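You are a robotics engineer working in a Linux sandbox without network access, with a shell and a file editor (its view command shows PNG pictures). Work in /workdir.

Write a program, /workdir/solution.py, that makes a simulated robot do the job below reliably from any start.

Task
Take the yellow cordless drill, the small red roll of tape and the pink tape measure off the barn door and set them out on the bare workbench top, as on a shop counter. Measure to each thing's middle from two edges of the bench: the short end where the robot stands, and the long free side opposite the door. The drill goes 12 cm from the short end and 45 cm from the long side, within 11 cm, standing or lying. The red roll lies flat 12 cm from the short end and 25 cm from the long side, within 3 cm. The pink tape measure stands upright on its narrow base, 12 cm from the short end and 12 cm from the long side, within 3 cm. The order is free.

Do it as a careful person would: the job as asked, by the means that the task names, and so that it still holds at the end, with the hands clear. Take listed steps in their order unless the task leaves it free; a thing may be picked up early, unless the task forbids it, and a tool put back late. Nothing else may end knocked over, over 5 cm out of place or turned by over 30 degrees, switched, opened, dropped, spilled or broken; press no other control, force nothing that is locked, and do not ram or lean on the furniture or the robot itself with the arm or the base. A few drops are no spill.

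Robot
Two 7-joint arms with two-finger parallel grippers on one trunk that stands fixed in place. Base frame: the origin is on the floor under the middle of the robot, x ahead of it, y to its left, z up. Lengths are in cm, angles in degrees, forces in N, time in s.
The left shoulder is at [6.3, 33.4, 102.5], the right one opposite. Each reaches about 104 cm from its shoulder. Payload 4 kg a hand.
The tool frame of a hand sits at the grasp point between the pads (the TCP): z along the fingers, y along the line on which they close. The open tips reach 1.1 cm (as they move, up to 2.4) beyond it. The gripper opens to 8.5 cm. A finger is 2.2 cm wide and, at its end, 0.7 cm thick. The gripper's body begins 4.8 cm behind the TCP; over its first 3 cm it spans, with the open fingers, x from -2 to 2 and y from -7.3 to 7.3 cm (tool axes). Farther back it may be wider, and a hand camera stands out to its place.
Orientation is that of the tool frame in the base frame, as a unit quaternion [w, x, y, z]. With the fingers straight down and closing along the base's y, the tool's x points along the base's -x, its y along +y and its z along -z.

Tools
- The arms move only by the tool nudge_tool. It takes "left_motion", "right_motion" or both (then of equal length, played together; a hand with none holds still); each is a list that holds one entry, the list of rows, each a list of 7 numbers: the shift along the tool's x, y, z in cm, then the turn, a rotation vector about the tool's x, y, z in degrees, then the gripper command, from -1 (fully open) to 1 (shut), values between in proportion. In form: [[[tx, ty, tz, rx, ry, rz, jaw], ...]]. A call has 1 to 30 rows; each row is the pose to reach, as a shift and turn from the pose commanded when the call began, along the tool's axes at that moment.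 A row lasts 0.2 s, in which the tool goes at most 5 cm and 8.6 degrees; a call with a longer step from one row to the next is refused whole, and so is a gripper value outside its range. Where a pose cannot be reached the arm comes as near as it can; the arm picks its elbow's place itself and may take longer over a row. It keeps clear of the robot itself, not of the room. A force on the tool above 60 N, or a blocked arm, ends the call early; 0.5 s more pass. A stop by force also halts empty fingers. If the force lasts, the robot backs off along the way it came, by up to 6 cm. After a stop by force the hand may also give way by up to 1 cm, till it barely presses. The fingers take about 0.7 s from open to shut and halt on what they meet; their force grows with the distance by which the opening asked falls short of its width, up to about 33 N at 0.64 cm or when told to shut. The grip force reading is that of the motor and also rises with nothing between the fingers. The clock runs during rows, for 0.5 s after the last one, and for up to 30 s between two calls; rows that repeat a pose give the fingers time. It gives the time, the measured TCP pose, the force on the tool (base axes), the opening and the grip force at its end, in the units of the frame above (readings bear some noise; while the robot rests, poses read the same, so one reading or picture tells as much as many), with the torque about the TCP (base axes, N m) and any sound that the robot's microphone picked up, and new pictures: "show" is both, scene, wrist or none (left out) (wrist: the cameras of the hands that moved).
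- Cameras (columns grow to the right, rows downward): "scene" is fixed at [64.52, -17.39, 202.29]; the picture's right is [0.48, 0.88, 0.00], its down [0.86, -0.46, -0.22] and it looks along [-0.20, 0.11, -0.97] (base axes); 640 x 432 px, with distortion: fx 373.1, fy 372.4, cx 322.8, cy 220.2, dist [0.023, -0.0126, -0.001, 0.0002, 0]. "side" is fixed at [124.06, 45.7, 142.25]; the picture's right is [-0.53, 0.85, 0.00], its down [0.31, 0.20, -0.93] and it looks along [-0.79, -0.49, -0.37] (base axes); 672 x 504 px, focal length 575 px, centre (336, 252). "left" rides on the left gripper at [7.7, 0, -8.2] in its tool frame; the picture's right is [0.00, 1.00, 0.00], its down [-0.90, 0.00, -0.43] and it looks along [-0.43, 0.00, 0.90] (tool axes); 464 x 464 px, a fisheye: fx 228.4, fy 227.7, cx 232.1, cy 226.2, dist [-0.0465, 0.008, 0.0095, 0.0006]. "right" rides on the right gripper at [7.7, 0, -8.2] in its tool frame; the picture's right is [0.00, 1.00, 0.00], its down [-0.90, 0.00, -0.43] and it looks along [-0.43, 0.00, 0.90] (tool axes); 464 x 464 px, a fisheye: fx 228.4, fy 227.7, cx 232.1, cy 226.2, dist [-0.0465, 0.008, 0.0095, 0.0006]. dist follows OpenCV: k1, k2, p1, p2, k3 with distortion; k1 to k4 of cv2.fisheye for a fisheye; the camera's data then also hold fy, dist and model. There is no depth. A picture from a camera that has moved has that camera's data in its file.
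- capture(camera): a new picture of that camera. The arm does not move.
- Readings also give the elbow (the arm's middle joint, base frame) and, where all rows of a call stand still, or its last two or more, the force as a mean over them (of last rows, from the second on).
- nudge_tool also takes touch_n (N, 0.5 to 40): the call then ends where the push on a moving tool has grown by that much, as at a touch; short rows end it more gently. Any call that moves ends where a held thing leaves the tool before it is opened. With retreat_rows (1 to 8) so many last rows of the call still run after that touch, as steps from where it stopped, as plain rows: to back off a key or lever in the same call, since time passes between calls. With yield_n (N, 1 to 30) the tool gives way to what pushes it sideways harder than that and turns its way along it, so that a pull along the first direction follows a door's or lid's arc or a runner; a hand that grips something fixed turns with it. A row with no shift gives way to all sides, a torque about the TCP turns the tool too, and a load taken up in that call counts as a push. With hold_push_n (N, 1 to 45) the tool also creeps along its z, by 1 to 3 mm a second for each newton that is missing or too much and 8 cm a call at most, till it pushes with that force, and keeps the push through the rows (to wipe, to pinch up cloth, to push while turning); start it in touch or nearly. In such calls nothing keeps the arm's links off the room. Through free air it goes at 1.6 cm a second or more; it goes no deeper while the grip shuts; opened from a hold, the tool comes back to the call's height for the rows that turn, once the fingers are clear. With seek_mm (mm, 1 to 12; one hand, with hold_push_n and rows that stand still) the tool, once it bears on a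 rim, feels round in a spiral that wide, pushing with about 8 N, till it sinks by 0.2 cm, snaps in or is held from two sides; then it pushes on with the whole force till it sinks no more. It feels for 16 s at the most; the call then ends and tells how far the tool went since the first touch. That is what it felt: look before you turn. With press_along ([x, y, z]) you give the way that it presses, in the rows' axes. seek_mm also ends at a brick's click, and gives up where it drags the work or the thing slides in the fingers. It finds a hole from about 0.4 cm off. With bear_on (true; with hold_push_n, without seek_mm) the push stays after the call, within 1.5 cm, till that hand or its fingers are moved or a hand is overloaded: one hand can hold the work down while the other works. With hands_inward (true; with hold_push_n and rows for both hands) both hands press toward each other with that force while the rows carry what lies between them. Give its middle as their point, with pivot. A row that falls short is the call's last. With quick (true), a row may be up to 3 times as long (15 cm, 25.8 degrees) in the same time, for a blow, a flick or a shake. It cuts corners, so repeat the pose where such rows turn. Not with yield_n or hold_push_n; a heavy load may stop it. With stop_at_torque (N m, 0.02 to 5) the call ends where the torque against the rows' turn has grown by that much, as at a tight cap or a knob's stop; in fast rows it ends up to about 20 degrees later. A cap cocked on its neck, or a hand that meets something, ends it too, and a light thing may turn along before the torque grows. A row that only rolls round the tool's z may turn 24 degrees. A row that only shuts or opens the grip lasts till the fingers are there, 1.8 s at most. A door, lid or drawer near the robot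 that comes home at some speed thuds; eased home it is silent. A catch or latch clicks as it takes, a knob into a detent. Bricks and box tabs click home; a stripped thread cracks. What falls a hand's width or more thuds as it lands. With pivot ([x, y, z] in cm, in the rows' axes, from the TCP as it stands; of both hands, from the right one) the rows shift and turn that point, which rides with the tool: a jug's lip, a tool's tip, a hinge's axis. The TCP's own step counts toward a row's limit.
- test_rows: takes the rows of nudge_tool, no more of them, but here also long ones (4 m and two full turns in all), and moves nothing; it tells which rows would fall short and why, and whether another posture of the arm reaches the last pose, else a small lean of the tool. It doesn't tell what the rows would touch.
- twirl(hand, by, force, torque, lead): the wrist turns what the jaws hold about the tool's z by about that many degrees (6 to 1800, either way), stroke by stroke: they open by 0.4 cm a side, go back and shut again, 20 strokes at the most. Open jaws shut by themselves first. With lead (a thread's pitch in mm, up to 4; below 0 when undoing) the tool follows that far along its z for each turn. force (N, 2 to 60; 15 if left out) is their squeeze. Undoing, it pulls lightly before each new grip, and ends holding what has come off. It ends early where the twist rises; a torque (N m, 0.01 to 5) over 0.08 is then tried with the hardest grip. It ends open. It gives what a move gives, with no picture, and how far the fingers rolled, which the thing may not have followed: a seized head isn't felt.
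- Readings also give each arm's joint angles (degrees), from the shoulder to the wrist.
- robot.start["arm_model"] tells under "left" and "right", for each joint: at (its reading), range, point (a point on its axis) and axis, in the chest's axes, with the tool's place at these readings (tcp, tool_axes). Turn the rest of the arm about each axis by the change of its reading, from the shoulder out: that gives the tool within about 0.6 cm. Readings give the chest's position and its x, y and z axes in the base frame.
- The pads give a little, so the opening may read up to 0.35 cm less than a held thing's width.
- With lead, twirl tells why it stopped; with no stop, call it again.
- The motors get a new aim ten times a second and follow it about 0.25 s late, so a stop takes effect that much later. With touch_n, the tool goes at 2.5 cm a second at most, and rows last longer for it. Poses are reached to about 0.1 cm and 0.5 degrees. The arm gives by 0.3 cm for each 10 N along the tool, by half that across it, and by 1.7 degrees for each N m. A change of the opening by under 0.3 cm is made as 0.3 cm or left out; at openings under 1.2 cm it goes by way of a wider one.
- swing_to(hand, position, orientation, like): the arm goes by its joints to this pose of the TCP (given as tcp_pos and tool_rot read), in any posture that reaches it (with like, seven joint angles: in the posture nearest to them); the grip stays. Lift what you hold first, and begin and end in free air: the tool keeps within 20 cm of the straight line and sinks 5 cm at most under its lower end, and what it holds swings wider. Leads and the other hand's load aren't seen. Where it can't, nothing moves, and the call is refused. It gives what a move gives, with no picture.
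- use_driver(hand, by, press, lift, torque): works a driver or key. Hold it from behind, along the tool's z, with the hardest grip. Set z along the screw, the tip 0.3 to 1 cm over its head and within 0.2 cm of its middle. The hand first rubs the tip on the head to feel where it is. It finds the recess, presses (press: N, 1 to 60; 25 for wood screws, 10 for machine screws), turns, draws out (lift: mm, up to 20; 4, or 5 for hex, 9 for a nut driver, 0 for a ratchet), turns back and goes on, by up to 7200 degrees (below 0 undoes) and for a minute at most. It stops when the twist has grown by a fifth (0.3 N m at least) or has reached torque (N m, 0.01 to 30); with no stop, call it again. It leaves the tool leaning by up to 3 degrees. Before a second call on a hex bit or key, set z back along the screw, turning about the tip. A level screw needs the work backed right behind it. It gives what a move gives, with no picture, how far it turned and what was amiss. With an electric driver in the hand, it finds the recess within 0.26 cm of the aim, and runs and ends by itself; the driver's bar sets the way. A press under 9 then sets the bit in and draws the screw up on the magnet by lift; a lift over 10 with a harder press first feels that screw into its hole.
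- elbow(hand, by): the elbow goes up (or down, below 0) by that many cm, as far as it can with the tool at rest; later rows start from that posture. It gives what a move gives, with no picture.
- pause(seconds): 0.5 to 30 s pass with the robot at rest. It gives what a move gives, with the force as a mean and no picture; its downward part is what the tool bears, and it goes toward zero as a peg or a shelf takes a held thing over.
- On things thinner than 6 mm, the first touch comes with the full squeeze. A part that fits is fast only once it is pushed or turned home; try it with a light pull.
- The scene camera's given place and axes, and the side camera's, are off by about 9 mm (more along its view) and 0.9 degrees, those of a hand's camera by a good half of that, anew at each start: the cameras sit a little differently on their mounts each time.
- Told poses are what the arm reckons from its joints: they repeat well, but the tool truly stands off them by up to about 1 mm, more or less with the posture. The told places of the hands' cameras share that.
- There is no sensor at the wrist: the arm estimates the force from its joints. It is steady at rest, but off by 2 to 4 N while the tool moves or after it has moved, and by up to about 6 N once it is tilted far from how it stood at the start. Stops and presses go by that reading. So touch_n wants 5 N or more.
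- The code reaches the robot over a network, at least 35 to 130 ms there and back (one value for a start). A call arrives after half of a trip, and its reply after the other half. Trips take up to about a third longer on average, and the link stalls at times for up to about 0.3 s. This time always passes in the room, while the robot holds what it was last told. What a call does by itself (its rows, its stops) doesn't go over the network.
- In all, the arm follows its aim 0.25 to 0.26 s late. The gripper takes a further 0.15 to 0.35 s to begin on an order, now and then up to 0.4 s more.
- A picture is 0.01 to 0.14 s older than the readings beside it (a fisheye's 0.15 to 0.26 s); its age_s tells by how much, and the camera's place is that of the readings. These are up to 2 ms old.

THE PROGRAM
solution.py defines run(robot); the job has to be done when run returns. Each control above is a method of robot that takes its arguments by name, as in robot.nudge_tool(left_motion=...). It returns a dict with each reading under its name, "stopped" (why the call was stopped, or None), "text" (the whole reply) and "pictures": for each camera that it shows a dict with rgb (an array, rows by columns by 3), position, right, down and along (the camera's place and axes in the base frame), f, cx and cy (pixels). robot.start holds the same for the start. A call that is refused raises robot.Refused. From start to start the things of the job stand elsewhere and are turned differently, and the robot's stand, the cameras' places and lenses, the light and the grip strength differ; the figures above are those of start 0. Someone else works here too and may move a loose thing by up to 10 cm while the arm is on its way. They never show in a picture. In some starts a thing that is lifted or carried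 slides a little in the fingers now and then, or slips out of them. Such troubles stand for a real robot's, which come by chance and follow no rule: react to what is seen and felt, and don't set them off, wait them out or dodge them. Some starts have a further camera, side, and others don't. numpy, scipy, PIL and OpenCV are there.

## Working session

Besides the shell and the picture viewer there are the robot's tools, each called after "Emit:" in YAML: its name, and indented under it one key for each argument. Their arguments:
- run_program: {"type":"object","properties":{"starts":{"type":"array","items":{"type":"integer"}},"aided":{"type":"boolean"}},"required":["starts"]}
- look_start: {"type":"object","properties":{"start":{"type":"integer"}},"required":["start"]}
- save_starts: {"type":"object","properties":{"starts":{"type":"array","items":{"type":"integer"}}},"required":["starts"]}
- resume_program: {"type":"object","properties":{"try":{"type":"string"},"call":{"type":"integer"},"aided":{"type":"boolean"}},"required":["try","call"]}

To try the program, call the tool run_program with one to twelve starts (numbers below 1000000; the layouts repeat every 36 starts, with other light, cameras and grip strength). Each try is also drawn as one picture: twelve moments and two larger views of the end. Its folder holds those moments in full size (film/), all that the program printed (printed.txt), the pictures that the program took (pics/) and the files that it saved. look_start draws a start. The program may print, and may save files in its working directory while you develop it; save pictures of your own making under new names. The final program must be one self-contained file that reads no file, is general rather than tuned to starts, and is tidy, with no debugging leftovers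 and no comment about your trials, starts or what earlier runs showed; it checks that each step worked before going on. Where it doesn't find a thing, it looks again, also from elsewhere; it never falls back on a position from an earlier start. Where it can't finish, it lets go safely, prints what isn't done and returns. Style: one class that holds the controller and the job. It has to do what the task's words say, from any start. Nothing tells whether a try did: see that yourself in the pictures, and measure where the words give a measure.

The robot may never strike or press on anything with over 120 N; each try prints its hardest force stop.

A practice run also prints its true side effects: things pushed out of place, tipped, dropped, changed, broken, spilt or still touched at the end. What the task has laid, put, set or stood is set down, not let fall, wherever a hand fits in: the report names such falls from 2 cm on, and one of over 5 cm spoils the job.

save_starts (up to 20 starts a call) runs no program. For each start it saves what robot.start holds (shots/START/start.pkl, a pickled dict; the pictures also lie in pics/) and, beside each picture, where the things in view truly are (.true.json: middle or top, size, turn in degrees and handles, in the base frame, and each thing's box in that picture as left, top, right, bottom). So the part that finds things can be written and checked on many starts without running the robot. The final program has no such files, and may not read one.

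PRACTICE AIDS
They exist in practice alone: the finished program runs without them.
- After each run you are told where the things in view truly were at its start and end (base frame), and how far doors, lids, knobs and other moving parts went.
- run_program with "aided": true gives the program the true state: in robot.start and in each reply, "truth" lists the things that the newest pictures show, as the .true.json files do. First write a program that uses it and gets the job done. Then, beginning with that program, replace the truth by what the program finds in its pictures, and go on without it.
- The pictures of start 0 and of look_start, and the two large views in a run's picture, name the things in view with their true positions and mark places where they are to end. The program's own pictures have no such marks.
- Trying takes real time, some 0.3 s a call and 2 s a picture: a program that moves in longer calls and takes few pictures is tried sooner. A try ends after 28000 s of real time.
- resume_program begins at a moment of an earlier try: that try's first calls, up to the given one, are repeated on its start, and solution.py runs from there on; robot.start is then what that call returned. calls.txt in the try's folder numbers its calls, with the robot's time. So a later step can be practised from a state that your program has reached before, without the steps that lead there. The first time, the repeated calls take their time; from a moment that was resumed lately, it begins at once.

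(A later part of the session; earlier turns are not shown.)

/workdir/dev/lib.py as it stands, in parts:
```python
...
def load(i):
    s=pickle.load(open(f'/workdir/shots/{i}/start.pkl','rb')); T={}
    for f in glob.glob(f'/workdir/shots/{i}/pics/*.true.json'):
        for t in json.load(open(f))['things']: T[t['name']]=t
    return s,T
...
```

View /workdir/tmp/a.png

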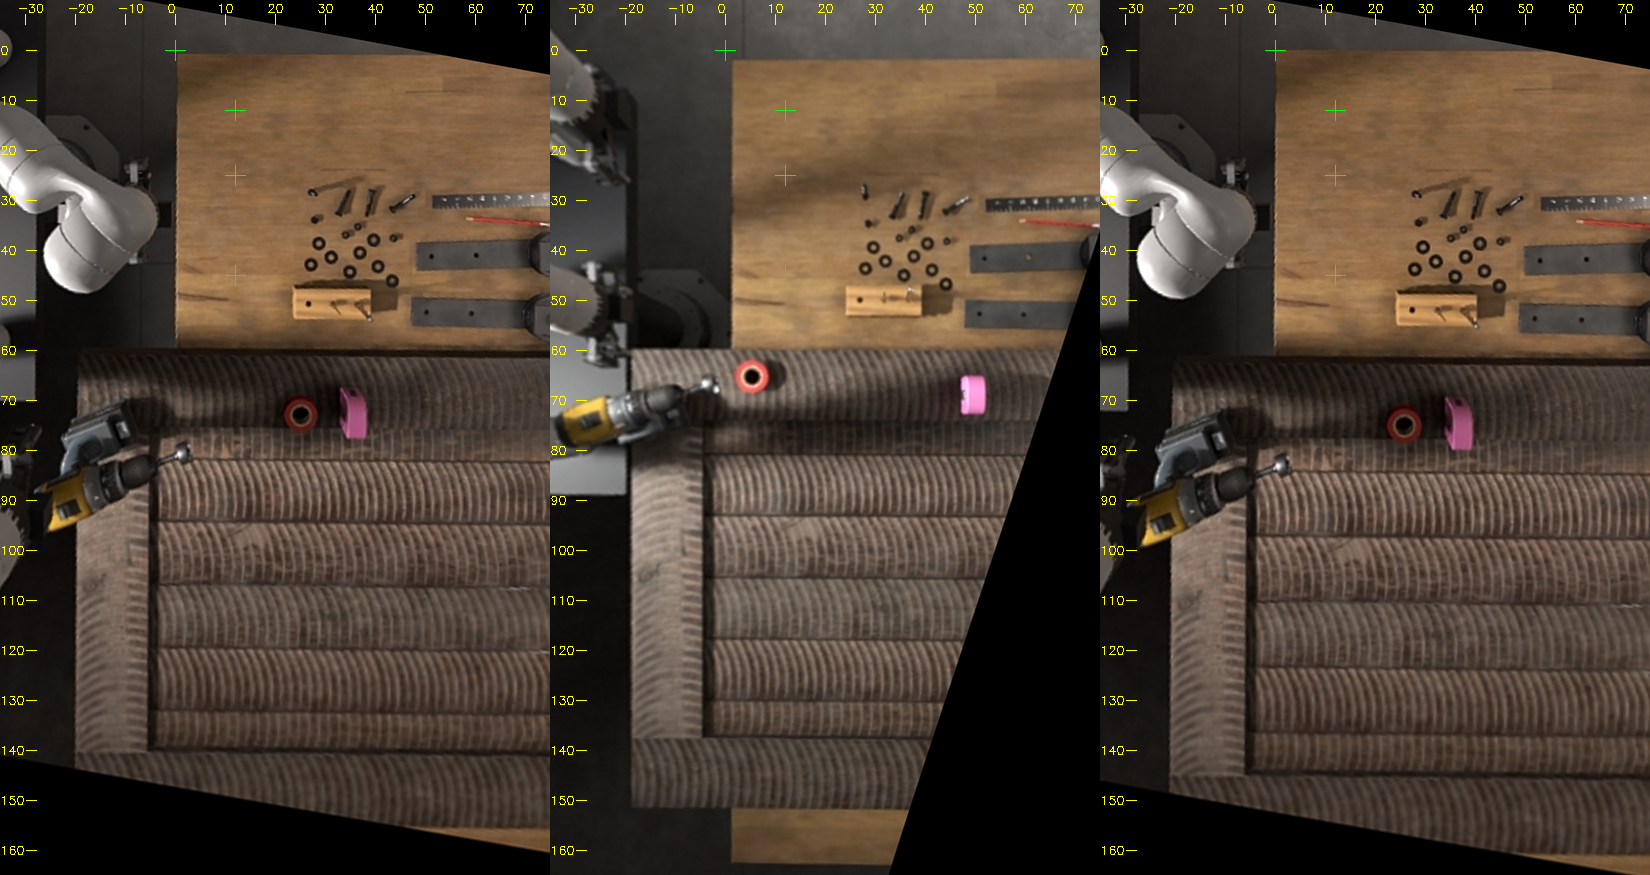

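```bash
cd /workdir; cat > dev/exp1.py <<'E'
import pickle
import numpy as np
from scipy.spatial.transform import Rotation as Rot, Slerp

UP = np.array([0, 0, 1.0])

def facing(yaw, tilt):
    c, s = np.cos(np.radians(yaw)), np.sin(np.radians(yaw))
    ct, st = np.cos(np.radians(tilt)), np.sin(np.radians(tilt))
    return np.array([[ct * c, s, st * c], [ct * s, -c, st * s], [st, 0, -ct]])

def turn(deg):
    return Rot.from_euler('z', deg, degrees=True).as_matrix()

class Job:
    def __init__(self, robot):
        self.robot = robot
        self.now = robot.start
        self.jaw = {'left': -1, 'right': -1}
        self.T = {t['name']: t for t in robot.start['truth']} if not isinstance(robot.start['truth'], dict) else None
        self.shots = []
        self.sh = {h: np.array(robot.start['arm_model'][h]['point'][1]) + robot.start['chest position'] for h in self.jaw}

    def pose(self, hand='right'):
        w, x, y, z = self.now[hand + '_tool_rot']
        return np.array(self.now[hand + '_tcp_pos']), Rot.from_quat([x, y, z, w]).as_matrix()

    def log(self, tag, hand='right'):
        n = self.now
        print(f"{tag:14s} t={n['time_s']:.1f} p={n[hand+'_tcp_pos']} F={n[hand+'_contact_force']} T={n[hand+'_torque']} w={n[hand+'_gripper_width']} g={n[hand+'_grasp_force']} q={n[hand+'_joint angles']} e={n[hand+'_elbow']} stop={n['stopped']}")
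        extra = [l for l in n['text'].split('\n') if not l.startswith(('left_', 'right_', 'chest', 'time_s', 'truth'))]
        if extra: print('      ', extra)

    def move(self, way, hand='right', step=2.5, spin=6.0, **kw):
        p, R = self.pose(hand)
        poses = []
        for q, S in way:
            d = Rot.from_matrix(R.T @ S).as_rotvec()
            n = int(np.ceil(max(np.linalg.norm(q - p) / step, np.degrees(np.linalg.norm(d)) / spin, 1)))
            poses += [(p + (q - p) * k / n, R @ Rot.from_rotvec(d * k / n).as_matrix()) for k in range(1, n + 1)]
            p, R = q, S
        while poses:
            p, R = self.pose(hand)
            rows = [[*(R.T @ (q - p)), *Rot.from_matrix(R.T @ S).as_rotvec(degrees=True), self.jaw[hand]] for q, S in poses[:24]]
            poses = poses[24:]
            self.now = self.robot.nudge_tool(**{hand + '_motion': [[[float(v) for v in r] for r in rows]]}, **kw)
            if self.now['stopped']:
                self.log('STOPPED', hand)
                return False
        return True

    def grip(self, jaw):
        self.jaw['right'] = jaw
        self.now = self.robot.nudge_tool(right_motion=[[[0, 0, 0, 0, 0, 0, jaw]] * 3])

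    def look(self, tag, cam='right'):
        r = self.robot.capture(camera=cam)
        for t in r.get('truth', []): self.T[t['name']] = t
        self.shots.append(dict(tag=tag, cam=cam, pic=r['pictures'][cam], pose=self.pose(), truth=r.get('truth'), width=self.now['right_gripper_width']))

    def az(self, p, hand='right'):
        d = p - self.sh[hand]
        return np.degrees(np.arctan2(d[1], d[0]))

    def at(self, u, v, z):
        return np.array([*(self.c + u * self.u + v * self.v), z])

    def reach(self, p, R):
        return np.linalg.norm(p - 31 * R[:, 2] - self.sh['right'])

    def tilt_for(self, pts, lo=15):
        for t in range(lo, 70, 1):
            if all(self.reach(p, facing(y, t)) < 70 for p, y in pts): return t
        return 70

    def carry(self, name, g, yaw, tilt, via, goal, gyaw, back=9):
        R = facing(yaw, tilt)
        p, R0 = self.pose()
        far = g - 14 * R[:, 2]
        self.move([(np.array([far[0], far[1], max(p[2] - 3, far[2])]), R), (far, R)])
        self.log(name + ' far'); self.look(name + ' far')
        self.move([(g - 7 * R[:, 2], R)]); self.look(name + ' near')
        self.move([(g, R)], step=1, touch_n=8); self.log(name + ' at'); self.look(name + ' at')
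        self.grip(1); self.log(name + ' shut')
        self.move([(g + 1.5 * UP, R)], step=0.5); self.log(name + ' lift')
        self.now = self.robot.pause(seconds=0.6); self.log(name + ' pause'); self.look(name + ' held')
        print('     ', self.T.get(name))
        way = [(q, facing(self.az(q), tilt)) for q in via] + [(goal + 3 * UP, facing(gyaw, tilt))]
        self.move(way, step=2, spin=4); self.log(name + ' over'); self.look(name + ' over')
        print('     ', self.T.get(name))
        self.move([(goal - 1.5 * UP, facing(gyaw, tilt))], step=0.3, touch_n=6); self.log(name + ' down')
        self.now = self.robot.pause(seconds=0.6); self.log(name + ' pause')
        self.grip(-1); self.log(name + ' open')
        p, R = self.pose()
        self.move([(p - 8 * R[:, 2], R), (p - 14 * R[:, 2], R)]); self.log(name + ' off'); self.look(name + ' off')
        print('     ', self.T.get(name), 'goal', goal)

    def run(self):
        T = self.T
        yaw = np.radians(T['tape measure']['yaw'] - 90)
        self.u = np.array([np.cos(yaw), np.sin(yaw)]); self.v = np.array([self.u[1], -self.u[0]])
        self.c = np.array(T['cordless drill']['centre'][:2]) + 14.27 * self.u - 74.15 * self.v
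        self.look('scene0', 'scene')
        p, R = self.pose('left'); s = self.sh['left']; a0 = self.az(p, 'left')
        r0 = np.hypot(*(p - s)[:2])
        self.move([(np.array([*(s[:2] + (r0 + (36 - r0) * k / 8) * turn(a0 + (70 - a0) * k / 8)[:2, 0]), p[2] + (120 - p[2]) * k / 8]), turn((70 - a0) * k / 8) @ R) for k in range(1, 9)], 'left', step=4, spin=8)
        self.log('left away', 'left')
        self.look('start')
        p, R = self.pose()
        p1 = np.array([p[0], p[1], max(p[2], 124)])
        lean = Rot.from_rotvec(-15 * turn(self.az(p))[:, 1], degrees=True).as_matrix()
        self.move([(p1, R), (p1 + 3 * UP, lean @ R)]); self.log('rise')
        self.now = self.robot.elbow(hand='right', by=10); self.log('elbow')
        j7 = self.now['right_joint angles'][6]
        print('yaw0', self.az(p), j7)
        q = self.at(5, 55, 124)
        a = self.az(q)
        R0 = facing(a, 22) @ turn(-j7)
        self.move([(q + 3 * UP, R0), (q - 10 * UP, R0)]); self.log('calib'); self.look('cal0')
        q = q - 10 * UP
        for k in (1, 2, 3):
            self.move([(q, facing(a, 22) @ turn(-j7 * (1 - k / 3)))], spin=12); self.log('calib'); self.look('cal%d' % k)
        for u, v, z, t in ((5, 35, 112, 35), (0, 15, 110, 40), (20, 66, 112, 45)):
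            q = self.at(u, v, z)
            self.move([(q, facing(self.az(q), t))]); self.log('survey'); self.look('survey')
        self.look('scene1', 'scene')
        p, R = self.pose()
        q = self.at(2, 62, 126)
        self.move([(q, facing(self.az(q), 25))]); self.log('above'); self.look('above')
        d = T['cordless drill']; yaw = d['yaw'] - 90
        e = turn(yaw)[:, 0]
        g = np.array(d['centre']); g[2] = 113.0; g = g + 0.5 * e
        park = self.at(6, 104, 111.5)
        self.carry('cordless drill', g, yaw, 18, [self.at(-8, 82, 114.5), self.at(6, 104, 114.5)], park, self.az(park))
        self.look('scene2', 'scene')
        names = sorted(('insulating tape', 'tape measure'), key=lambda n: np.linalg.norm(T[n]['centre'] - self.sh['right']))
        for n in names:
            t = T[n]; g = np.array(t['centre'])
            if n == 'tape measure':
                g[2] += 0.5; yaw = t['yaw'] - 90; goal = self.at(12, 12, g[2] - 4.4)
            else:
                g[2] += 1.0; yaw = self.az(g); goal = self.at(12, 25, g[2] - 4.4)
            tilt = self.tilt_for([(g + 2 * UP, yaw), (goal + 3 * UP, self.az(goal))])
            print(n, 'tilt', tilt)
            p, R = self.pose()
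            q = self.at(15, 60, 112)
            self.move([(np.array([p[0], p[1], max(p[2], 110)]), R), (q + (max(p[2], 112) - 112) * UP, facing(self.az(q), 35))])
            self.carry(n, g, yaw, tilt, [self.at(15, 66, g[2] + 1.5), self.at(14, 52, g[2] + 1.5), self.at(13, 42, g[2] - 1)], goal, self.az(goal))
        p, R = self.pose()
        q = self.at(5, 60, 124)
        self.move([(np.array([p[0], p[1], 110]), R), (q, facing(self.az(q), 25))])
        self.look('scene3', 'scene')
        d = T['cordless drill']; yaw = d['yaw'] - 90
        e = turn(yaw)[:, 0]
        g = np.array(d['centre']); g[2] += 7.6; g = g + 0.5 * e
        goal = self.at(12, 45, 108.6)
        self.carry('cordless drill', g, yaw, 18, [self.at(7, 88, 114.5), self.at(10, 50, 114.5)], goal, self.az(goal))
        self.look('scene4', 'scene')

def run(robot):
    j = Job(robot)
    try:
        j.run()
    finally:
        pickle.dump(j.shots, open('shots.pkl', 'wb'))
E
cp dev/exp1.py solution.py
```

```text
(no output)
```

Emit:
run_program:
  starts: [0]
  aided: true

```text
start 0: the program ran to its end; ended at 167 s after 99 calls; force stops 0; side effects: none; picture: runs/004_start0/film.png
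truly, at the start (base frame, cm): cordless drill middle [29.7, -29.1, 105.4], turned 112.0 degrees; insulating tape middle [82.4, -19.6, 91.3], turned -145.0 degrees; tape measure middle [53.6, -19.2, 93.9], turned 90.0 degrees; drill clutch collar middle [36.5, -26.4, 112.6], turned to 0.0 degrees (shut 0.0, open 240.0); drill chuck middle [40.1, -25.0, 112.6], turned to -0.0 degrees (shut 0.0, open 360.0); chuck sleeve middle [40.2, -24.9, 112.6], turned to 0.0 degrees (shut 0.0, open 180.0); drill gear slider middle [29.4, -29.2, 116.2], slid to 0.0 (shut 0.0, open 1.2); 35 mm Forstner bit middle [44.2, -23.3, 112.6], turned 112.0 degrees; drill direction switch middle [30.0, -28.5, 108.9], slid to 0.5 (shut -0.5, open 0.5); drill trigger middle [31.4, -28.5, 106.7], slid to -0.0 (shut 0.0, open 0.9); black battery pack release key middle [34.8, -27.1, 95.3], turned to -0.0 degrees (shut 0.0, open 9.0); black battery pack middle [30.5, -28.8, 93.0], turned 112.0 degrees
truly, at the end (base frame, cm): cordless drill middle [54.5, -1.0, 101.0], turned 124.0 degrees; insulating tape middle [72.6, -24.5, 91.3], turned -110.0 degrees; tape measure middle [56.1, 33.1, 89.5], turned 143.0 degrees; drill gear slider middle [54.2, -1.2, 111.8], slid to 0.0 (shut 0.0, open 1.2); drill clutch collar middle [60.5, 3.1, 108.2], turned to 0.0 degrees (shut 0.0, open 240.0); drill direction switch middle [54.6, -0.4, 104.5], slid to 0.5 (shut -0.5, open 0.5); drill chuck middle [63.6, 5.2, 108.2], turned to -0.0 degrees (shut 0.0, open 360.0); chuck sleeve middle [63.8, 5.3, 108.2], turned to 0.0 degrees (shut 0.0, open 180.0); drill trigger middle [55.9, -0.1, 102.3], slid to -0.0 (shut 0.0, open 0.9); 35 mm Forstner bit middle [67.3, 7.7, 108.2], turned 124.0 degrees; black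 battery pack release key middle [58.9, 2.0, 90.9], turned to -0.0 degrees (shut 0.0, open 9.0); black battery pack middle [55.2, -0.6, 88.6], turned 124.0 degrees; 1/8 inch pilot bit middle [75.0, -5.0, 91.5], turned 90.0 degrees; 3/8 inch twist bit middle [79.8, -5.0, 93.3], turned 90.0 degrees; flat washer middle [71.2, 2.1, 86.1], turned 90.0 degrees; bit stand middle [75.0, -5.0, 87.7], turned -180.0 degrees
truly, parts that move: drill clutch collar turns from 0 (shut) to 240 (open) degrees: 0 at the start, 0 to 0 on the way, 0 at the end; drill chuck turns from 0 (shut) to 360 (open) degrees: -0 at the start, -0 to -0 on the way, -0 at the end; chuck sleeve turns from 0 (shut) to 180 (open) degrees: 0 at the start, 0 to 0 on the way, 0 at the end; drill gear slider slides from 0 (shut) to 12 (open) mm: 0 at the start, 0 to 0 on the way, 0 at the end; drill direction switch slides from -5 (shut) to 5 (open) mm: 5 at the start, 5 to 5 on the way, 5 at the end; drill trigger slides from 0 (shut) to 9 (open) mm: -0 at the start, -0 to -0 on the way, -0 at the end; black battery pack release key turns from 0 (shut) to 9 (open) degrees: -0 at the start, -0 to -0 on the way, -0 at the end
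55.94, 0.14, 111.57] F=[-0.1, 0.4, -16.6] T=[-0.15, 0.22, 0.0] w=6.79 g=32.3 q=[35.5, 26.8, 3.8, 61.4, -2.2, 74.0, 2.0] e=[21.8, -22.4, 139.99] stop=None
       ["right joints allow a turn about the tool's z of: [190.0, -190.0]"]
      {'name': 'cordless drill', 'centre': [55.3, -0.4, 103.9], 'size': [6.8, 21.0, 11.7], 'yaw': 124.0, 'tilt': 93, 'foot_top_z': [93.1, 114.7], 'handles': [[53.3, -1.8, 100.5]]}
STOPPED        t=160.3 p=[55.97, 0.02, 108.84] F=[-0.2, -0.9, -11.7] T=[0.12, 0.28, 0.15] w=6.79 g=32.7 q=[35.3, 26.4, 3.5, 67.2, -2.2, 68.1, 2.1] e=[21.61, -22.6, 140.19] stop=stopped in row 13 (right hand): the force on the tool changed by as much as was asked; the commanded pose now lies on the row's line, as far along as the tool got
       ["right joints allow a turn about the tool's z of: [200.0, -190.0]", "stopped in row 13 (right hand): the force on the tool changed by as much as was asked; the commanded pose now lies on the row's line, as far along as the tool got"]
cordless drill down t=160.3 p=[55.97, 0.02, 108.84] F=[-0.2, -0.9, -11.7] T=[0.12, 0.28, 0.15] w=6.79 g=32.7 q=[35.3, 26.4, 3.5, 67.2, -2.2, 68.1, 2.1] e=[21.61, -22.6, 140.19] stop=stopped in row 13 (right hand): the force on the tool changed by as much as was asked; the commanded pose now lies on the row's line, as far along as the tool got
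       ["right joints allow a turn about the tool's z of: [200.0, -190.0]", "stopped in row 13 (right hand): the force on the tool changed by as much as was asked; the commanded pose now lies on the row's line, as far along as the tool got"]
cordless drill pause t=161.5 p=[55.96, 0.01, 108.84] F=[-0.4, -0.6, -11.6] T=[0.12, 0.24, 0.15] w=6.79 g=32.9 q=[35.3, 26.4, 3.5, 67.2, -2.2, 68.1, 2.1] e=[21.61, -22.6, 140.19] stop=None
cordless drill open t=164.5 p=[55.96, 0.02, 108.36] F=[0.5, -1.0, 0.1] T=[0.28, 0.06, 0.29] w=8.5 g=0.0 q=[35.2, 26.4, 3.5, 68.0, -2.2, 67.3, 2.2] e=[21.61, -22.6, 140.11] stop=None
       ["right joints allow a turn about the tool's z of: [200.0, -190.0]"]
cordless drill off t=166.5 p=[52.29, -2.44, 121.64] F=[0.0, 0.1, 0.2] T=[-0.03, -0.08, 0.04] w=8.5 g=0.0 q=[34.9, 21.9, 3.2, 50.5, -1.8, 89.2, 1.7] e=[19.21, -24.52, 141.5] stop=None
       ["right joints allow a turn about the tool's z of: [190.0, -180.0]"]
      {'name': 'cordless drill', 'centre': [54.5, -1.0, 101.0], 'size': [6.8, 21.0, 11.7], 'yaw': 124.0, 'tilt': 90, 'foot_top_z': [90.4, 111.5], 'handles': [[52.6, -2.3, 97.4]]} goal [5.597e+01 5.000e-02 1.086e+02]
```

```bash
cd /workdir; ls runs/004_start0 runs/004_start0/pics | head -30; grep -v "joints allow" runs/004_start0/printed.txt | grep -v "^STOPPED" | sed -e 's/ stop=None//; s/e=\[.*\]//; s/: the force on the tool changed.*//; s/cordless //; s/insulating //' | cut -c1-200 | head -90
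```

```text
runs/004_start0:
calls.txt
film
film.png
pics
printed.txt
shots.pkl
solution.py

runs/004_start0/pics:
000_left.json
000_left.png
000_right.json
000_right.png
000_scene.json
000_scene.png
000_side.json
000_side.png
001_scene.json
001_scene.png
004_right.json
004_right.png
009_right.json
009_right.png
011_right.json
011_right.png
013_right.json
013_right.png
016_right.json
016_right.png
left away      t=5.6 p=[18.61, 67.28, 119.95] F=[-1.2, -2.6, -1.5] T=[0.46, -0.29, 0.08] w=8.5 g=0.1 q=[-32.2, 9.4, 48.5, 70.7, -7.4, 103.3, 151.4] 
rise           t=7.4 p=[33.9, -16.33, 127.06] F=[-1.2, 0.1, 0.0] T=[0.08, -0.17, -0.19] w=8.5 g=0.0 q=[29.8, -5.7, -0.4, 72.1, -0.4, 98.8, 149.7] 
elbow          t=8.3 p=[33.88, -16.31, 127.04] F=[-1.2, 0.7, -0.4] T=[0.06, -0.21, -0.18] w=8.5 g=0.0 q=[29.8, -5.7, -0.4, 72.1, -0.4, 98.9, 149.7] 
       ['right hand out of reach, approached as far as the arm can: row 1']
yaw0 31.798014081066732 149.7
calib          t=11.5 p=[49.02, -9.95, 114.03] F=[-0.8, -0.1, 0.1] T=[0.07, -0.04, 0.06] w=8.5 g=0.0 q=[26.8, 7.8, -1.0, 84.9, -0.5, 65.0, 151.1] 
calib          t=13.3 p=[48.97, -9.88, 113.96] F=[-0.6, -0.1, -0.2] T=[0.07, -0.08, -0.01] w=8.5 g=0.0 q=[30.5, 8.0, 2.8, 84.6, -0.5, 65.7, 100.8] 
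calib          t=15.0 p=[48.98, -10.06, 114.03] F=[1.3, -0.8, -0.5] T=[0.11, 0.07, 0.09] w=8.5 g=0.1 q=[33.2, 7.5, 6.7, 85.2, -2.0, 65.1, 52.5] 
calib          t=16.8 p=[48.94, -9.92, 114.04] F=[-0.7, 0.9, 0.1] T=[-0.05, -0.13, -0.01] w=8.5 g=0.0 q=[40.6, 7.6, 14.9, 85.2, -3.1, 65.4, 3.4] 
survey         t=20.1 p=[48.91, 10.07, 111.99] F=[1.1, -0.5, 1.5] T=[-0.05, 0.22, 0.11] w=8.5 g=0.0 q=[48.8, 16.6, 5.6, 83.4, -3.6, 45.1, 3.3] 
survey         t=22.6 p=[43.89, 30.04, 110.04] F=[-1.1, -0.5, 1.2] T=[0.02, -0.13, -0.01] w=8.5 g=0.0 q=[60.1, 32.5, 2.6, 65.0, -2.8, 42.9, 2.5] 
survey         t=28.5 p=[64.02, -20.87, 111.57] F=[-0.7, -0.5, 0.9] T=[-0.16, -0.05, -0.01] w=8.5 g=0.0 q=[27.2, 10.6, 19.4, 99.0, -12.9, 26.7, 11.9] 
above          t=32.1 p=[46.01, -16.95, 126.04] F=[0.7, 1.2, 1.5] T=[-0.15, 0.1, 0.01] w=8.5 g=0.0 q=[35.9, -0.2, 14.7, 72.6, -0.7, 82.8, 1.4] 
drill far t=35.1 p=[26.09, -30.48, 126.24] F=[0.7, 0.2, 0.8] T=[0.08, 0.09, 0.02] w=8.5 g=0.1 q=[35.1, -26.0, 13.4, 86.3, 6.1, 100.5, 1.8] 
drill at t=40.0 p=[30.12, -28.9, 112.96] F=[-0.6, 0.0, 1.1] T=[0.03, -0.01, -0.01] w=8.5 g=0.1 q=[35.5, -25.0, 16.9, 111.1, 6.4, 75.1, 2.5] 
drill shut t=42.2 p=[30.12, -28.92, 113.0] F=[-0.9, -0.2, 1.9] T=[0.02, -0.04, -0.04] w=6.79 g=33.0 q=[35.5, -25.1, 16.8, 111.0, 6.5, 75.1, 2.5] 
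drill lift t=43.6 p=[30.13, -28.93, 114.51] F=[1.1, -0.1, -15.3] T=[0.04, 0.33, -0.02] w=6.79 g=32.7 q=[35.3, -24.3, 16.7, 107.7, 6.0, 78.4, 2.4] 
drill pause t=44.8 p=[30.17, -28.93, 114.45] F=[0.0, -0.7, -15.9] T=[-0.04, 0.38, 0.08] w=6.79 g=32.4 q=[35.3, -24.6, 16.9, 108.0, 5.8, 78.0, 2.5] 
      {'name': 'drill', 'centre': [29.6, -29.1, 106.8], 'size': [6.8, 21.0, 11.7], 'yaw': 111.0, 'tilt': 92, 'foot_top_z': [96.1, 117.5], 'handles': [[27.4, -29.9, 103.4]]}
drill over t=51.0 p=[49.95, -58.92, 114.65] F=[-1.3, -0.4, -18.1] T=[0.24, 0.03, -0.1] w=6.79 g=32.3 q=[5.5, 16.9, 51.8, 76.2, -17.7, 75.5, 14.5] 
      {'name': 'drill', 'centre': [49.4, -58.6, 107.1], 'size': [6.8, 21.0, 11.7], 'yaw': 59.0, 'tilt': 92, 'foot_top_z': [96.3, 117.8], 'handles': [[47.3, -57.4, 103.7]]}
drill down t=54.2 p=[49.97, -58.93, 111.9] F=[-1.5, 0.0, -14.8] T=[0.21, -0.22, 0.1] w=6.79 g=32.7 q=[6.0, 16.7, 51.1, 81.7, -17.7, 69.8, 15.1]  stop=stopped in row 12 (right hand)
drill pause t=55.4 p=[49.97, -58.93, 111.9] F=[-1.4, 0.1, -14.8] T=[0.21, -0.23, 0.12] w=6.79 g=32.1 q=[6.0, 16.7, 51.1, 81.7, -17.7, 69.9, 15.1] 
drill open t=57.9 p=[50.0, -58.94, 111.73] F=[0.2, -0.3, -1.3] T=[0.06, -0.08, 0.11] w=8.5 g=0.0 q=[5.5, 17.1, 50.9, 81.4, -18.0, 70.1, 15.3] 
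drill off t=60.0 p=[46.22, -56.77, 125.05] F=[0.2, -0.1, -0.2] T=[0.08, 0.0, -0.03] w=8.5 g=0.0 q=[5.4, 12.0, 51.1, 61.6, -13.6, 92.6, 10.5] 
      {'name': 'drill', 'centre': [48.8, -58.2, 104.1], 'size': [6.8, 21.0, 11.7], 'yaw': 59.0, 'tilt': 90, 'foot_top_z': [93.5, 114.6], 'handles': [[46.8, -57.1, 100.5]]} goal [ 49.97 -58.95 111.5 ]
tape measure tilt 30
tape measure far t=68.1 p=[46.62, -19.21, 106.46] F=[0.1, -0.8, 0.8] T=[0.01, 0.04, 0.11] w=8.5 g=0.1 q=[47.6, -1.6, 18.7, 112.6, 21.1, 43.9, -40.8] 
tape measure at t=73.0 p=[53.54, -19.19, 94.42] F=[0.7, -2.0, 0.7] T=[0.14, 0.1, 0.16] w=8.5 g=0.1 q=[41.5, 17.0, 23.1, 117.5, 11.5, 18.8, -30.9] 
tape measure shut t=75.2 p=[53.53, -19.19, 94.4] F=[-0.1, -0.5, 1.4] T=[-0.04, 0.03, 0.07] w=7.57 g=32.6 q=[41.8, 17.1, 23.4, 117.5, 11.6, 18.9, -31.4] 
tape measure lift t=76.6 p=[53.63, -19.24, 95.86] F=[0.9, 0.3, -1.3] T=[-0.12, 0.22, -0.22] w=7.57 g=32.4 q=[41.7, 15.6, 23.1, 115.9, 11.5, 21.9, -30.8] 
tape measure pause t=77.8 p=[53.64, -19.22, 95.9] F=[1.1, 0.2, -1.3] T=[-0.09, 0.24, -0.19] w=7.57 g=32.8 q=[41.8, 15.5, 23.1, 115.9, 11.6, 21.9, -30.8] 
      {'name': 'tape measure', 'centre': [53.7, -19.3, 95.4], 'size': [7.6, 3.8, 7.0], 'yaw': 90.0, 'tilt': 0, 'foot_top_z': [91.9, 98.9]}
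tape measure over t=86.1 p=[56.06, 33.0, 92.99] F=[0.3, 0.2, -1.9] T=[0.03, 0.04, 0.01] w=7.57 g=32.6 q=[51.5, 59.6, -4.2, 37.8, 4.6, 52.7, -1.6] 
      {'name': 'tape measure', 'centre': [56.1, 33.0, 92.5], 'size': [7.6, 3.8, 7.0], 'yaw': 143.0, 'tilt': 0, 'foot_top_z': [88.9, 96.0]}
tape measure down t=89.5 p=[56.03, 33.06, 90.01] F=[-1.3, -2.6, -0.6] T=[0.29, -0.06, 0.18] w=7.57 g=33.0 q=[51.2, 60.6, -4.5, 41.4, 4.6, 48.0, -1.2]  stop=stopped in row 13 (right hand)
tape measure pause t=90.7 p=[55.99, 33.04, 90.01] F=[-0.3, -1.4, -1.5] T=[0.24, 0.05, 0.02] w=7.57 g=32.3 q=[51.2, 60.4, -4.5, 41.8, 4.6, 47.7, -1.3] 
tape measure open t=92.3 p=[55.99, 33.04, 90.0] F=[0.2, -0.4, 0.5] T=[0.1, 0.0, -0.02] w=8.46 g=0.1 q=[51.2, 60.4, -4.5, 41.8, 4.6, 47.7, -1.3] 
tape measure off t=94.3 p=[51.75, 27.33, 102.1] F=[-0.1, -1.0, 0.3] T=[0.27, 0.08, 0.02] w=8.46 g=0.1 q=[50.4, 43.9, -5.3, 53.5, 4.6, 52.7, -1.7] 
      {'name': 'tape measure', 'centre': [56.1, 33.1, 89.5], 'size': [7.6, 3.8, 7.0], 'yaw': 143.0, 'tilt': 0, 'foot_top_z': [86.0, 93.0]} goal [55.97 33.05 90.  ]
tape tilt 20
tape far t=102.6 p=[77.68, -20.42, 105.41] F=[-0.5, -0.3, 0.5] T=[0.09, -0.05, 0.02] w=8.46 g=0.0 q=[12.1, 47.6, 7.3, 35.7, -6.0, 77.2, 2.4] 
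tape at t=107.5 p=[82.45, -19.59, 92.21] F=[-0.1, 1.4, -0.1] T=[-0.22, -0.17, 0.1] w=8.46 g=0.0 q=[11.8, 58.0, 6.7, 38.3, -6.5, 63.8, 2.7] 
tape shut t=110.1 p=[82.53, -19.8, 93.07] F=[-0.4, -2.0, 8.4] T=[-0.07, 0.1, 0.03] w=0.0 g=23.1 q=[11.6, 57.7, 6.7, 37.5, -6.5, 64.6, 2.7] 
tape lift t=111.2 p=[82.27, -19.37, 93.06] F=[-0.9, -1.9, 3.2] T=[0.25, -0.08, 0.16] w=0.0 g=22.8 q=[11.7, 58.0, 6.4, 36.8, -6.6, 65.8, 2.9]  stop=stopped in row 2 (right hand): the held thing left th
tape pause t=112.4 p=[82.26, -19.37, 93.06] F=[-0.2, -1.1, 1.6] T=[0.26, -0.1, 0.14] w=0.0 g=24.8 q=[11.7, 57.9, 6.4, 36.9, -6.6, 65.7, 2.9] 
      {'name': 'tape', 'centre': [76.6, -22.2, 91.3], 'size': [6.2, 6.2, 1.9], 'yaw': -147.0, 'tilt': 0, 'foot_top_z': [90.4, 92.3]}
tape over t=121.0 p=[55.92, 20.11, 90.9] F=[0.2, -0.7, 0.7] T=[0.26, -0.21, 0.01] w=0.0 g=24.5 q=[45.2, 50.4, -3.3, 56.9, 3.1, 52.9, -1.5] 
      {'name': 'tape', 'centre': [72.6, -24.5, 91.3], 'size': [6.2, 6.2, 1.9], 'yaw': -110.0, 'tilt': 0, 'foot_top_z': [90.4, 92.3]}
tape down t=124.1 p=[56.03, 20.04, 88.67] F=[0.2, -1.0, 0.7] T=[0.16, 0.02, 0.2] w=0.0 g=25.3 q=[44.8, 51.6, -3.6, 58.7, 3.1, 49.9, -0.9]  stop=stopped in row 12 (right hand)
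tape pause t=125.3 p=[56.04, 20.06, 88.67] F=[0.7, -0.8, 0.2] T=[0.15, 0.04, 0.23] w=0.0 g=24.7 q=[44.8, 51.6, -3.6, 58.8, 3.1, 49.8, -0.9] 
tape open t=127.4 p=[56.01, 20.07, 88.63] F=[0.9, -0.3, 0.2] T=[0.19, 0.09, 0.07] w=8.5 g=0.1 q=[44.8, 51.6, -3.6, 58.8, 3.1, 49.7, -0.9] 
tape off t=129.5 p=[52.77, 16.49, 101.85] F=[-1.1, -0.5, -0.2] T=[0.32, -0.24, 0.03] w=8.5 g=0.0 q=[44.2, 39.0, -4.5, 58.9, 2.9, 62.2, -0.8] 
      {'name': 'tape', 'centre': [72.6, -24.5, 91.3], 'size': [6.2, 6.2, 1.9], 'yaw': -110.0, 'tilt': 0, 'foot_top_z': [90.4, 92.3]} goal [55.97 20.05 87.9 ]
drill far t=138.3 p=[45.44, -56.2, 125.12] F=[0.3, -1.0, 0.9] T=[0.23, -0.02, 0.0] w=8.5 g=0.1 q=[-6.8, 9.1, 30.6, 62.4, -6.0, 91.8, 4.4] 
drill at t=143.2 p=[49.21, -58.52, 111.66] F=[0.9, -0.4, -0.6] T=[0.02, 0.04, 0.07] w=8.5 g=0.1 q=[-6.0, 13.4, 32.6, 82.6, -9.8, 68.2, 7.9] 
drill shut t=145.1 p=[49.23, -58.48, 111.74] F=[0.6, -0.9, 0.2] T=[0.32, -0.16, 0.11] w=6.79 g=33.3 q=[-6.1, 13.6, 32.6, 82.2, -9.9, 68.7, 8.0] 
drill lift t=146.5 p=[49.26, -58.45, 113.05] F=[1.1, 0.6, -17.8] T=[-0.02, 0.2, -0.18] w=6.79 g=32.9 q=[-5.9, 13.7, 32.6, 79.5, -9.2, 71.5, 7.3] 
drill pause t=147.7 p=[49.25, -58.43, 112.96] F=[-1.1, 0.0, -18.9] T=[0.16, -0.09, 0.03] w=6.79 g=32.6 q=[-5.8, 13.5, 32.6, 79.9, -9.2, 71.1, 7.3] 
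      {'name': 'drill', 'centre': [48.7, -58.2, 105.3], 'size': [6.8, 21.0, 11.7], 'yaw': 59.0, 'tilt': 91, 'foot_top_z': [94.7, 115.9], 'handles': [[46.7, -57.0, 101.8]]}
drill over t=157.1 p=[55.94, 0.14, 111.57] F=[-0.1, 0.4, -16.6] T=[-0.15, 0.22, 0.0] w=6.79 g=32.3 q=[35.5, 26.8, 3.8, 61.4, -2.2, 74.0, 2.0] 
      {'name': 'drill', 'centre': [55.3, -0.4, 103.9], 'size': [6.8, 21.0, 11.7], 'yaw': 124.0, 'tilt': 93, 'foot_top_z': [93.1, 114.7], 'handles': [[53.3, -1.8, 100.5]]}
drill down t=160.3 p=[55.97, 0.02, 108.84] F=[-0.2, -0.9, -11.7] T=[0.12, 0.28, 0.15] w=6.79 g=32.7 q=[35.3, 26.4, 3.5, 67.2, -2.2, 68.1, 2.1]  stop=stopped in row 13 (right hand)
drill pause t=161.5 p=[55.96, 0.01, 108.84] F=[-0.4, -0.6, -11.6] T=[0.12, 0.24, 0.15] w=6.79 g=32.9 q=[35.3, 26.4, 3.5, 67.2, -2.2, 68.1, 2.1] 
drill open t=164.5 p=[55.96, 0.02, 108.36] F=[0.5, -1.0, 0.1] T=[0.28, 0.06, 0.29] w=8.5 g=0.0 q=[35.2, 26.4, 3.5, 68.0, -2.2, 67.3, 2.2] 
drill off t=166.5 p=[52.29, -2.44, 121.64] F=[0.0, 0.1, 0.2] T=[-0.03, -0.08, 0.04] w=8.5 g=0.0 q=[34.9, 21.9, 3.2, 50.5, -1.8, 89.2, 1.7] 
      {'name': 'drill', 'centre': [54.5, -1.0, 101.0], 'size': [6.8, 21.0, 11.7], 'yaw': 124.0, 'tilt': 90, 'foot_top_z': [90.4, 111.5], 'handles': [[52.6, -2.3, 97.4]]} goal [5.597e+01 5.000e-02 1.08
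```

View /workdir/runs/004_start0/film.png

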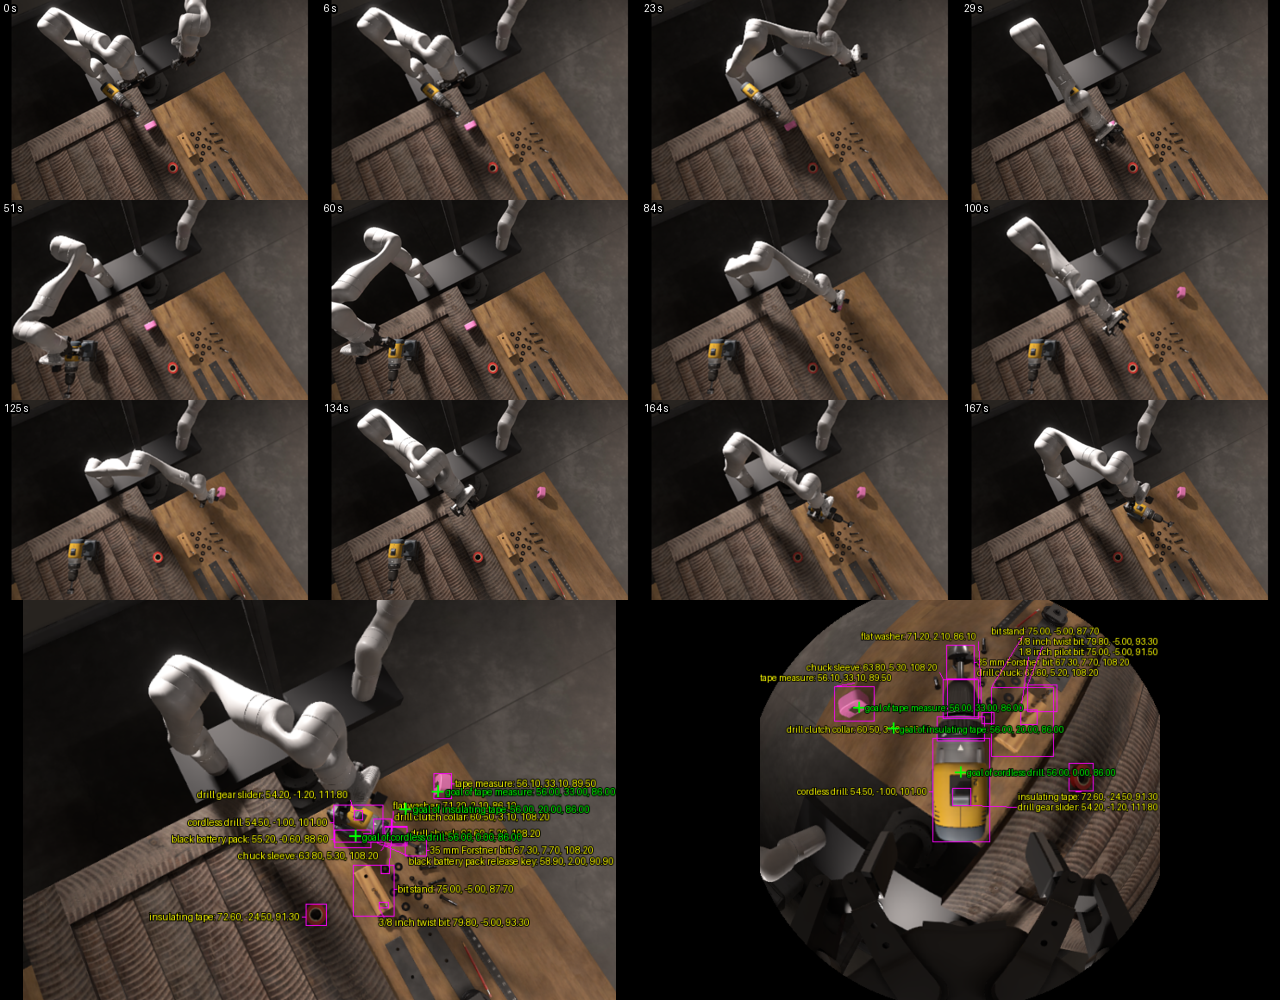

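```bash
cd /workdir; cat > dev/sheet.py <<'E'
import pickle,sys,cv2,numpy as np
def sheet(ims,cols,out='/workdir/tmp/a.png'):
    ims=list(ims)
    while len(ims)%cols: ims.append(np.zeros_like(ims[0]))
    cv2.imwrite(out,np.vstack([np.hstack(ims[k:k+cols]) for k in range(0,len(ims),cols)])[...,::-1])
if __name__=='__main__':
    S=pickle.load(open(sys.argv[1]+'/shots.pkl','rb'))
    if len(sys.argv)==2:
        for i,s in enumerate(S): print(i,s['tag'],[t['centre'] for t in s['truth'] or [] if t['name']=='insulating tape'],end='; ')
    else:
        ims=[]
        for i in map(int,sys.argv[2:]):
            im=cv2.resize(S[i]['pic']['rgb'],(464,464)).copy(); cv2.putText(im,f"{i} {S[i]['tag']}",(3,15),0,.5,(255,255,0)); ims.append(im)
        sheet(ims,min(4,len(ims)))
E
python3 dev/sheet.py runs/004_start0; python3 dev/sheet.py runs/004_start0 24 25 26 27 18 19 20 13
```

```text
0 scene0 [[82.4, -19.6, 91.3]]; 1 start [[82.4, -19.6, 91.3]]; 2 cal0 [[82.4, -19.6, 91.3]]; 3 cal1 [[82.4, -19.6, 91.3]]; 4 cal2 [[82.4, -19.6, 91.3]]; 5 cal3 [[82.4, -19.6, 91.3]]; 6 survey [[82.4, -19.6, 91.3]]; 7 survey [[82.4, -19.6, 91.3]]; 8 survey [[82.4, -19.6, 91.3]]; 9 scene1 [[82.4, -19.6, 91.3]]; 10 above [[82.4, -19.6, 91.3]]; 11 cordless drill far [[82.4, -19.6, 91.3]]; 12 cordless drill near [[82.4, -19.6, 91.3]]; 13 cordless drill at [[82.4, -19.6, 91.3]]; 14 cordless drill held [[82.4, -19.6, 91.3]]; 15 cordless drill over [[82.4, -19.6, 91.3]]; 16 cordless drill off [[82.4, -19.6, 91.3]]; 17 scene2 [[82.4, -19.6, 91.3]]; 18 tape measure far [[82.4, -19.6, 91.3]]; 19 tape measure near [[82.4, -19.6, 91.3]]; 20 tape measure at [[82.4, -19.6, 91.3]]; 21 tape measure held [[82.4, -19.6, 91.3]]; 22 tape measure over [[82.4, -19.6, 91.3]]; 23 tape measure off [[82.4, -19.6, 91.3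]]; 24 insulating tape far [[82.4, -19.6, 91.3]]; 25 insulating tape near [[82.4, -19.6, 91.3]]; 26 insulating tape at [[76.6, -22.2, 91.3]]; 27 insulating tape held [[76.6, -22.2, 91.3]]; 28 insulating tape over [[72.6, -24.5, 91.3]]; 29 insulating tape off [[72.6, -24.5, 91.3]]; 30 scene3 [[72.6, -24.5, 91.3]]; 31 cordless drill far [[72.6, -24.5, 91.3]]; 32 cordless drill near [[72.6, -24.5, 91.3]]; 33 cordless drill at [[72.6, -24.5, 91.3]]; 34 cordless drill held [[72.6, -24.5, 91.3]]; 35 cordless drill over [[72.6, -24.5, 91.3]]; 36 cordless drill off [[72.6, -24.5, 91.3]]; 37 scene4 [[72.6, -24.5, 91.3]]; 
```

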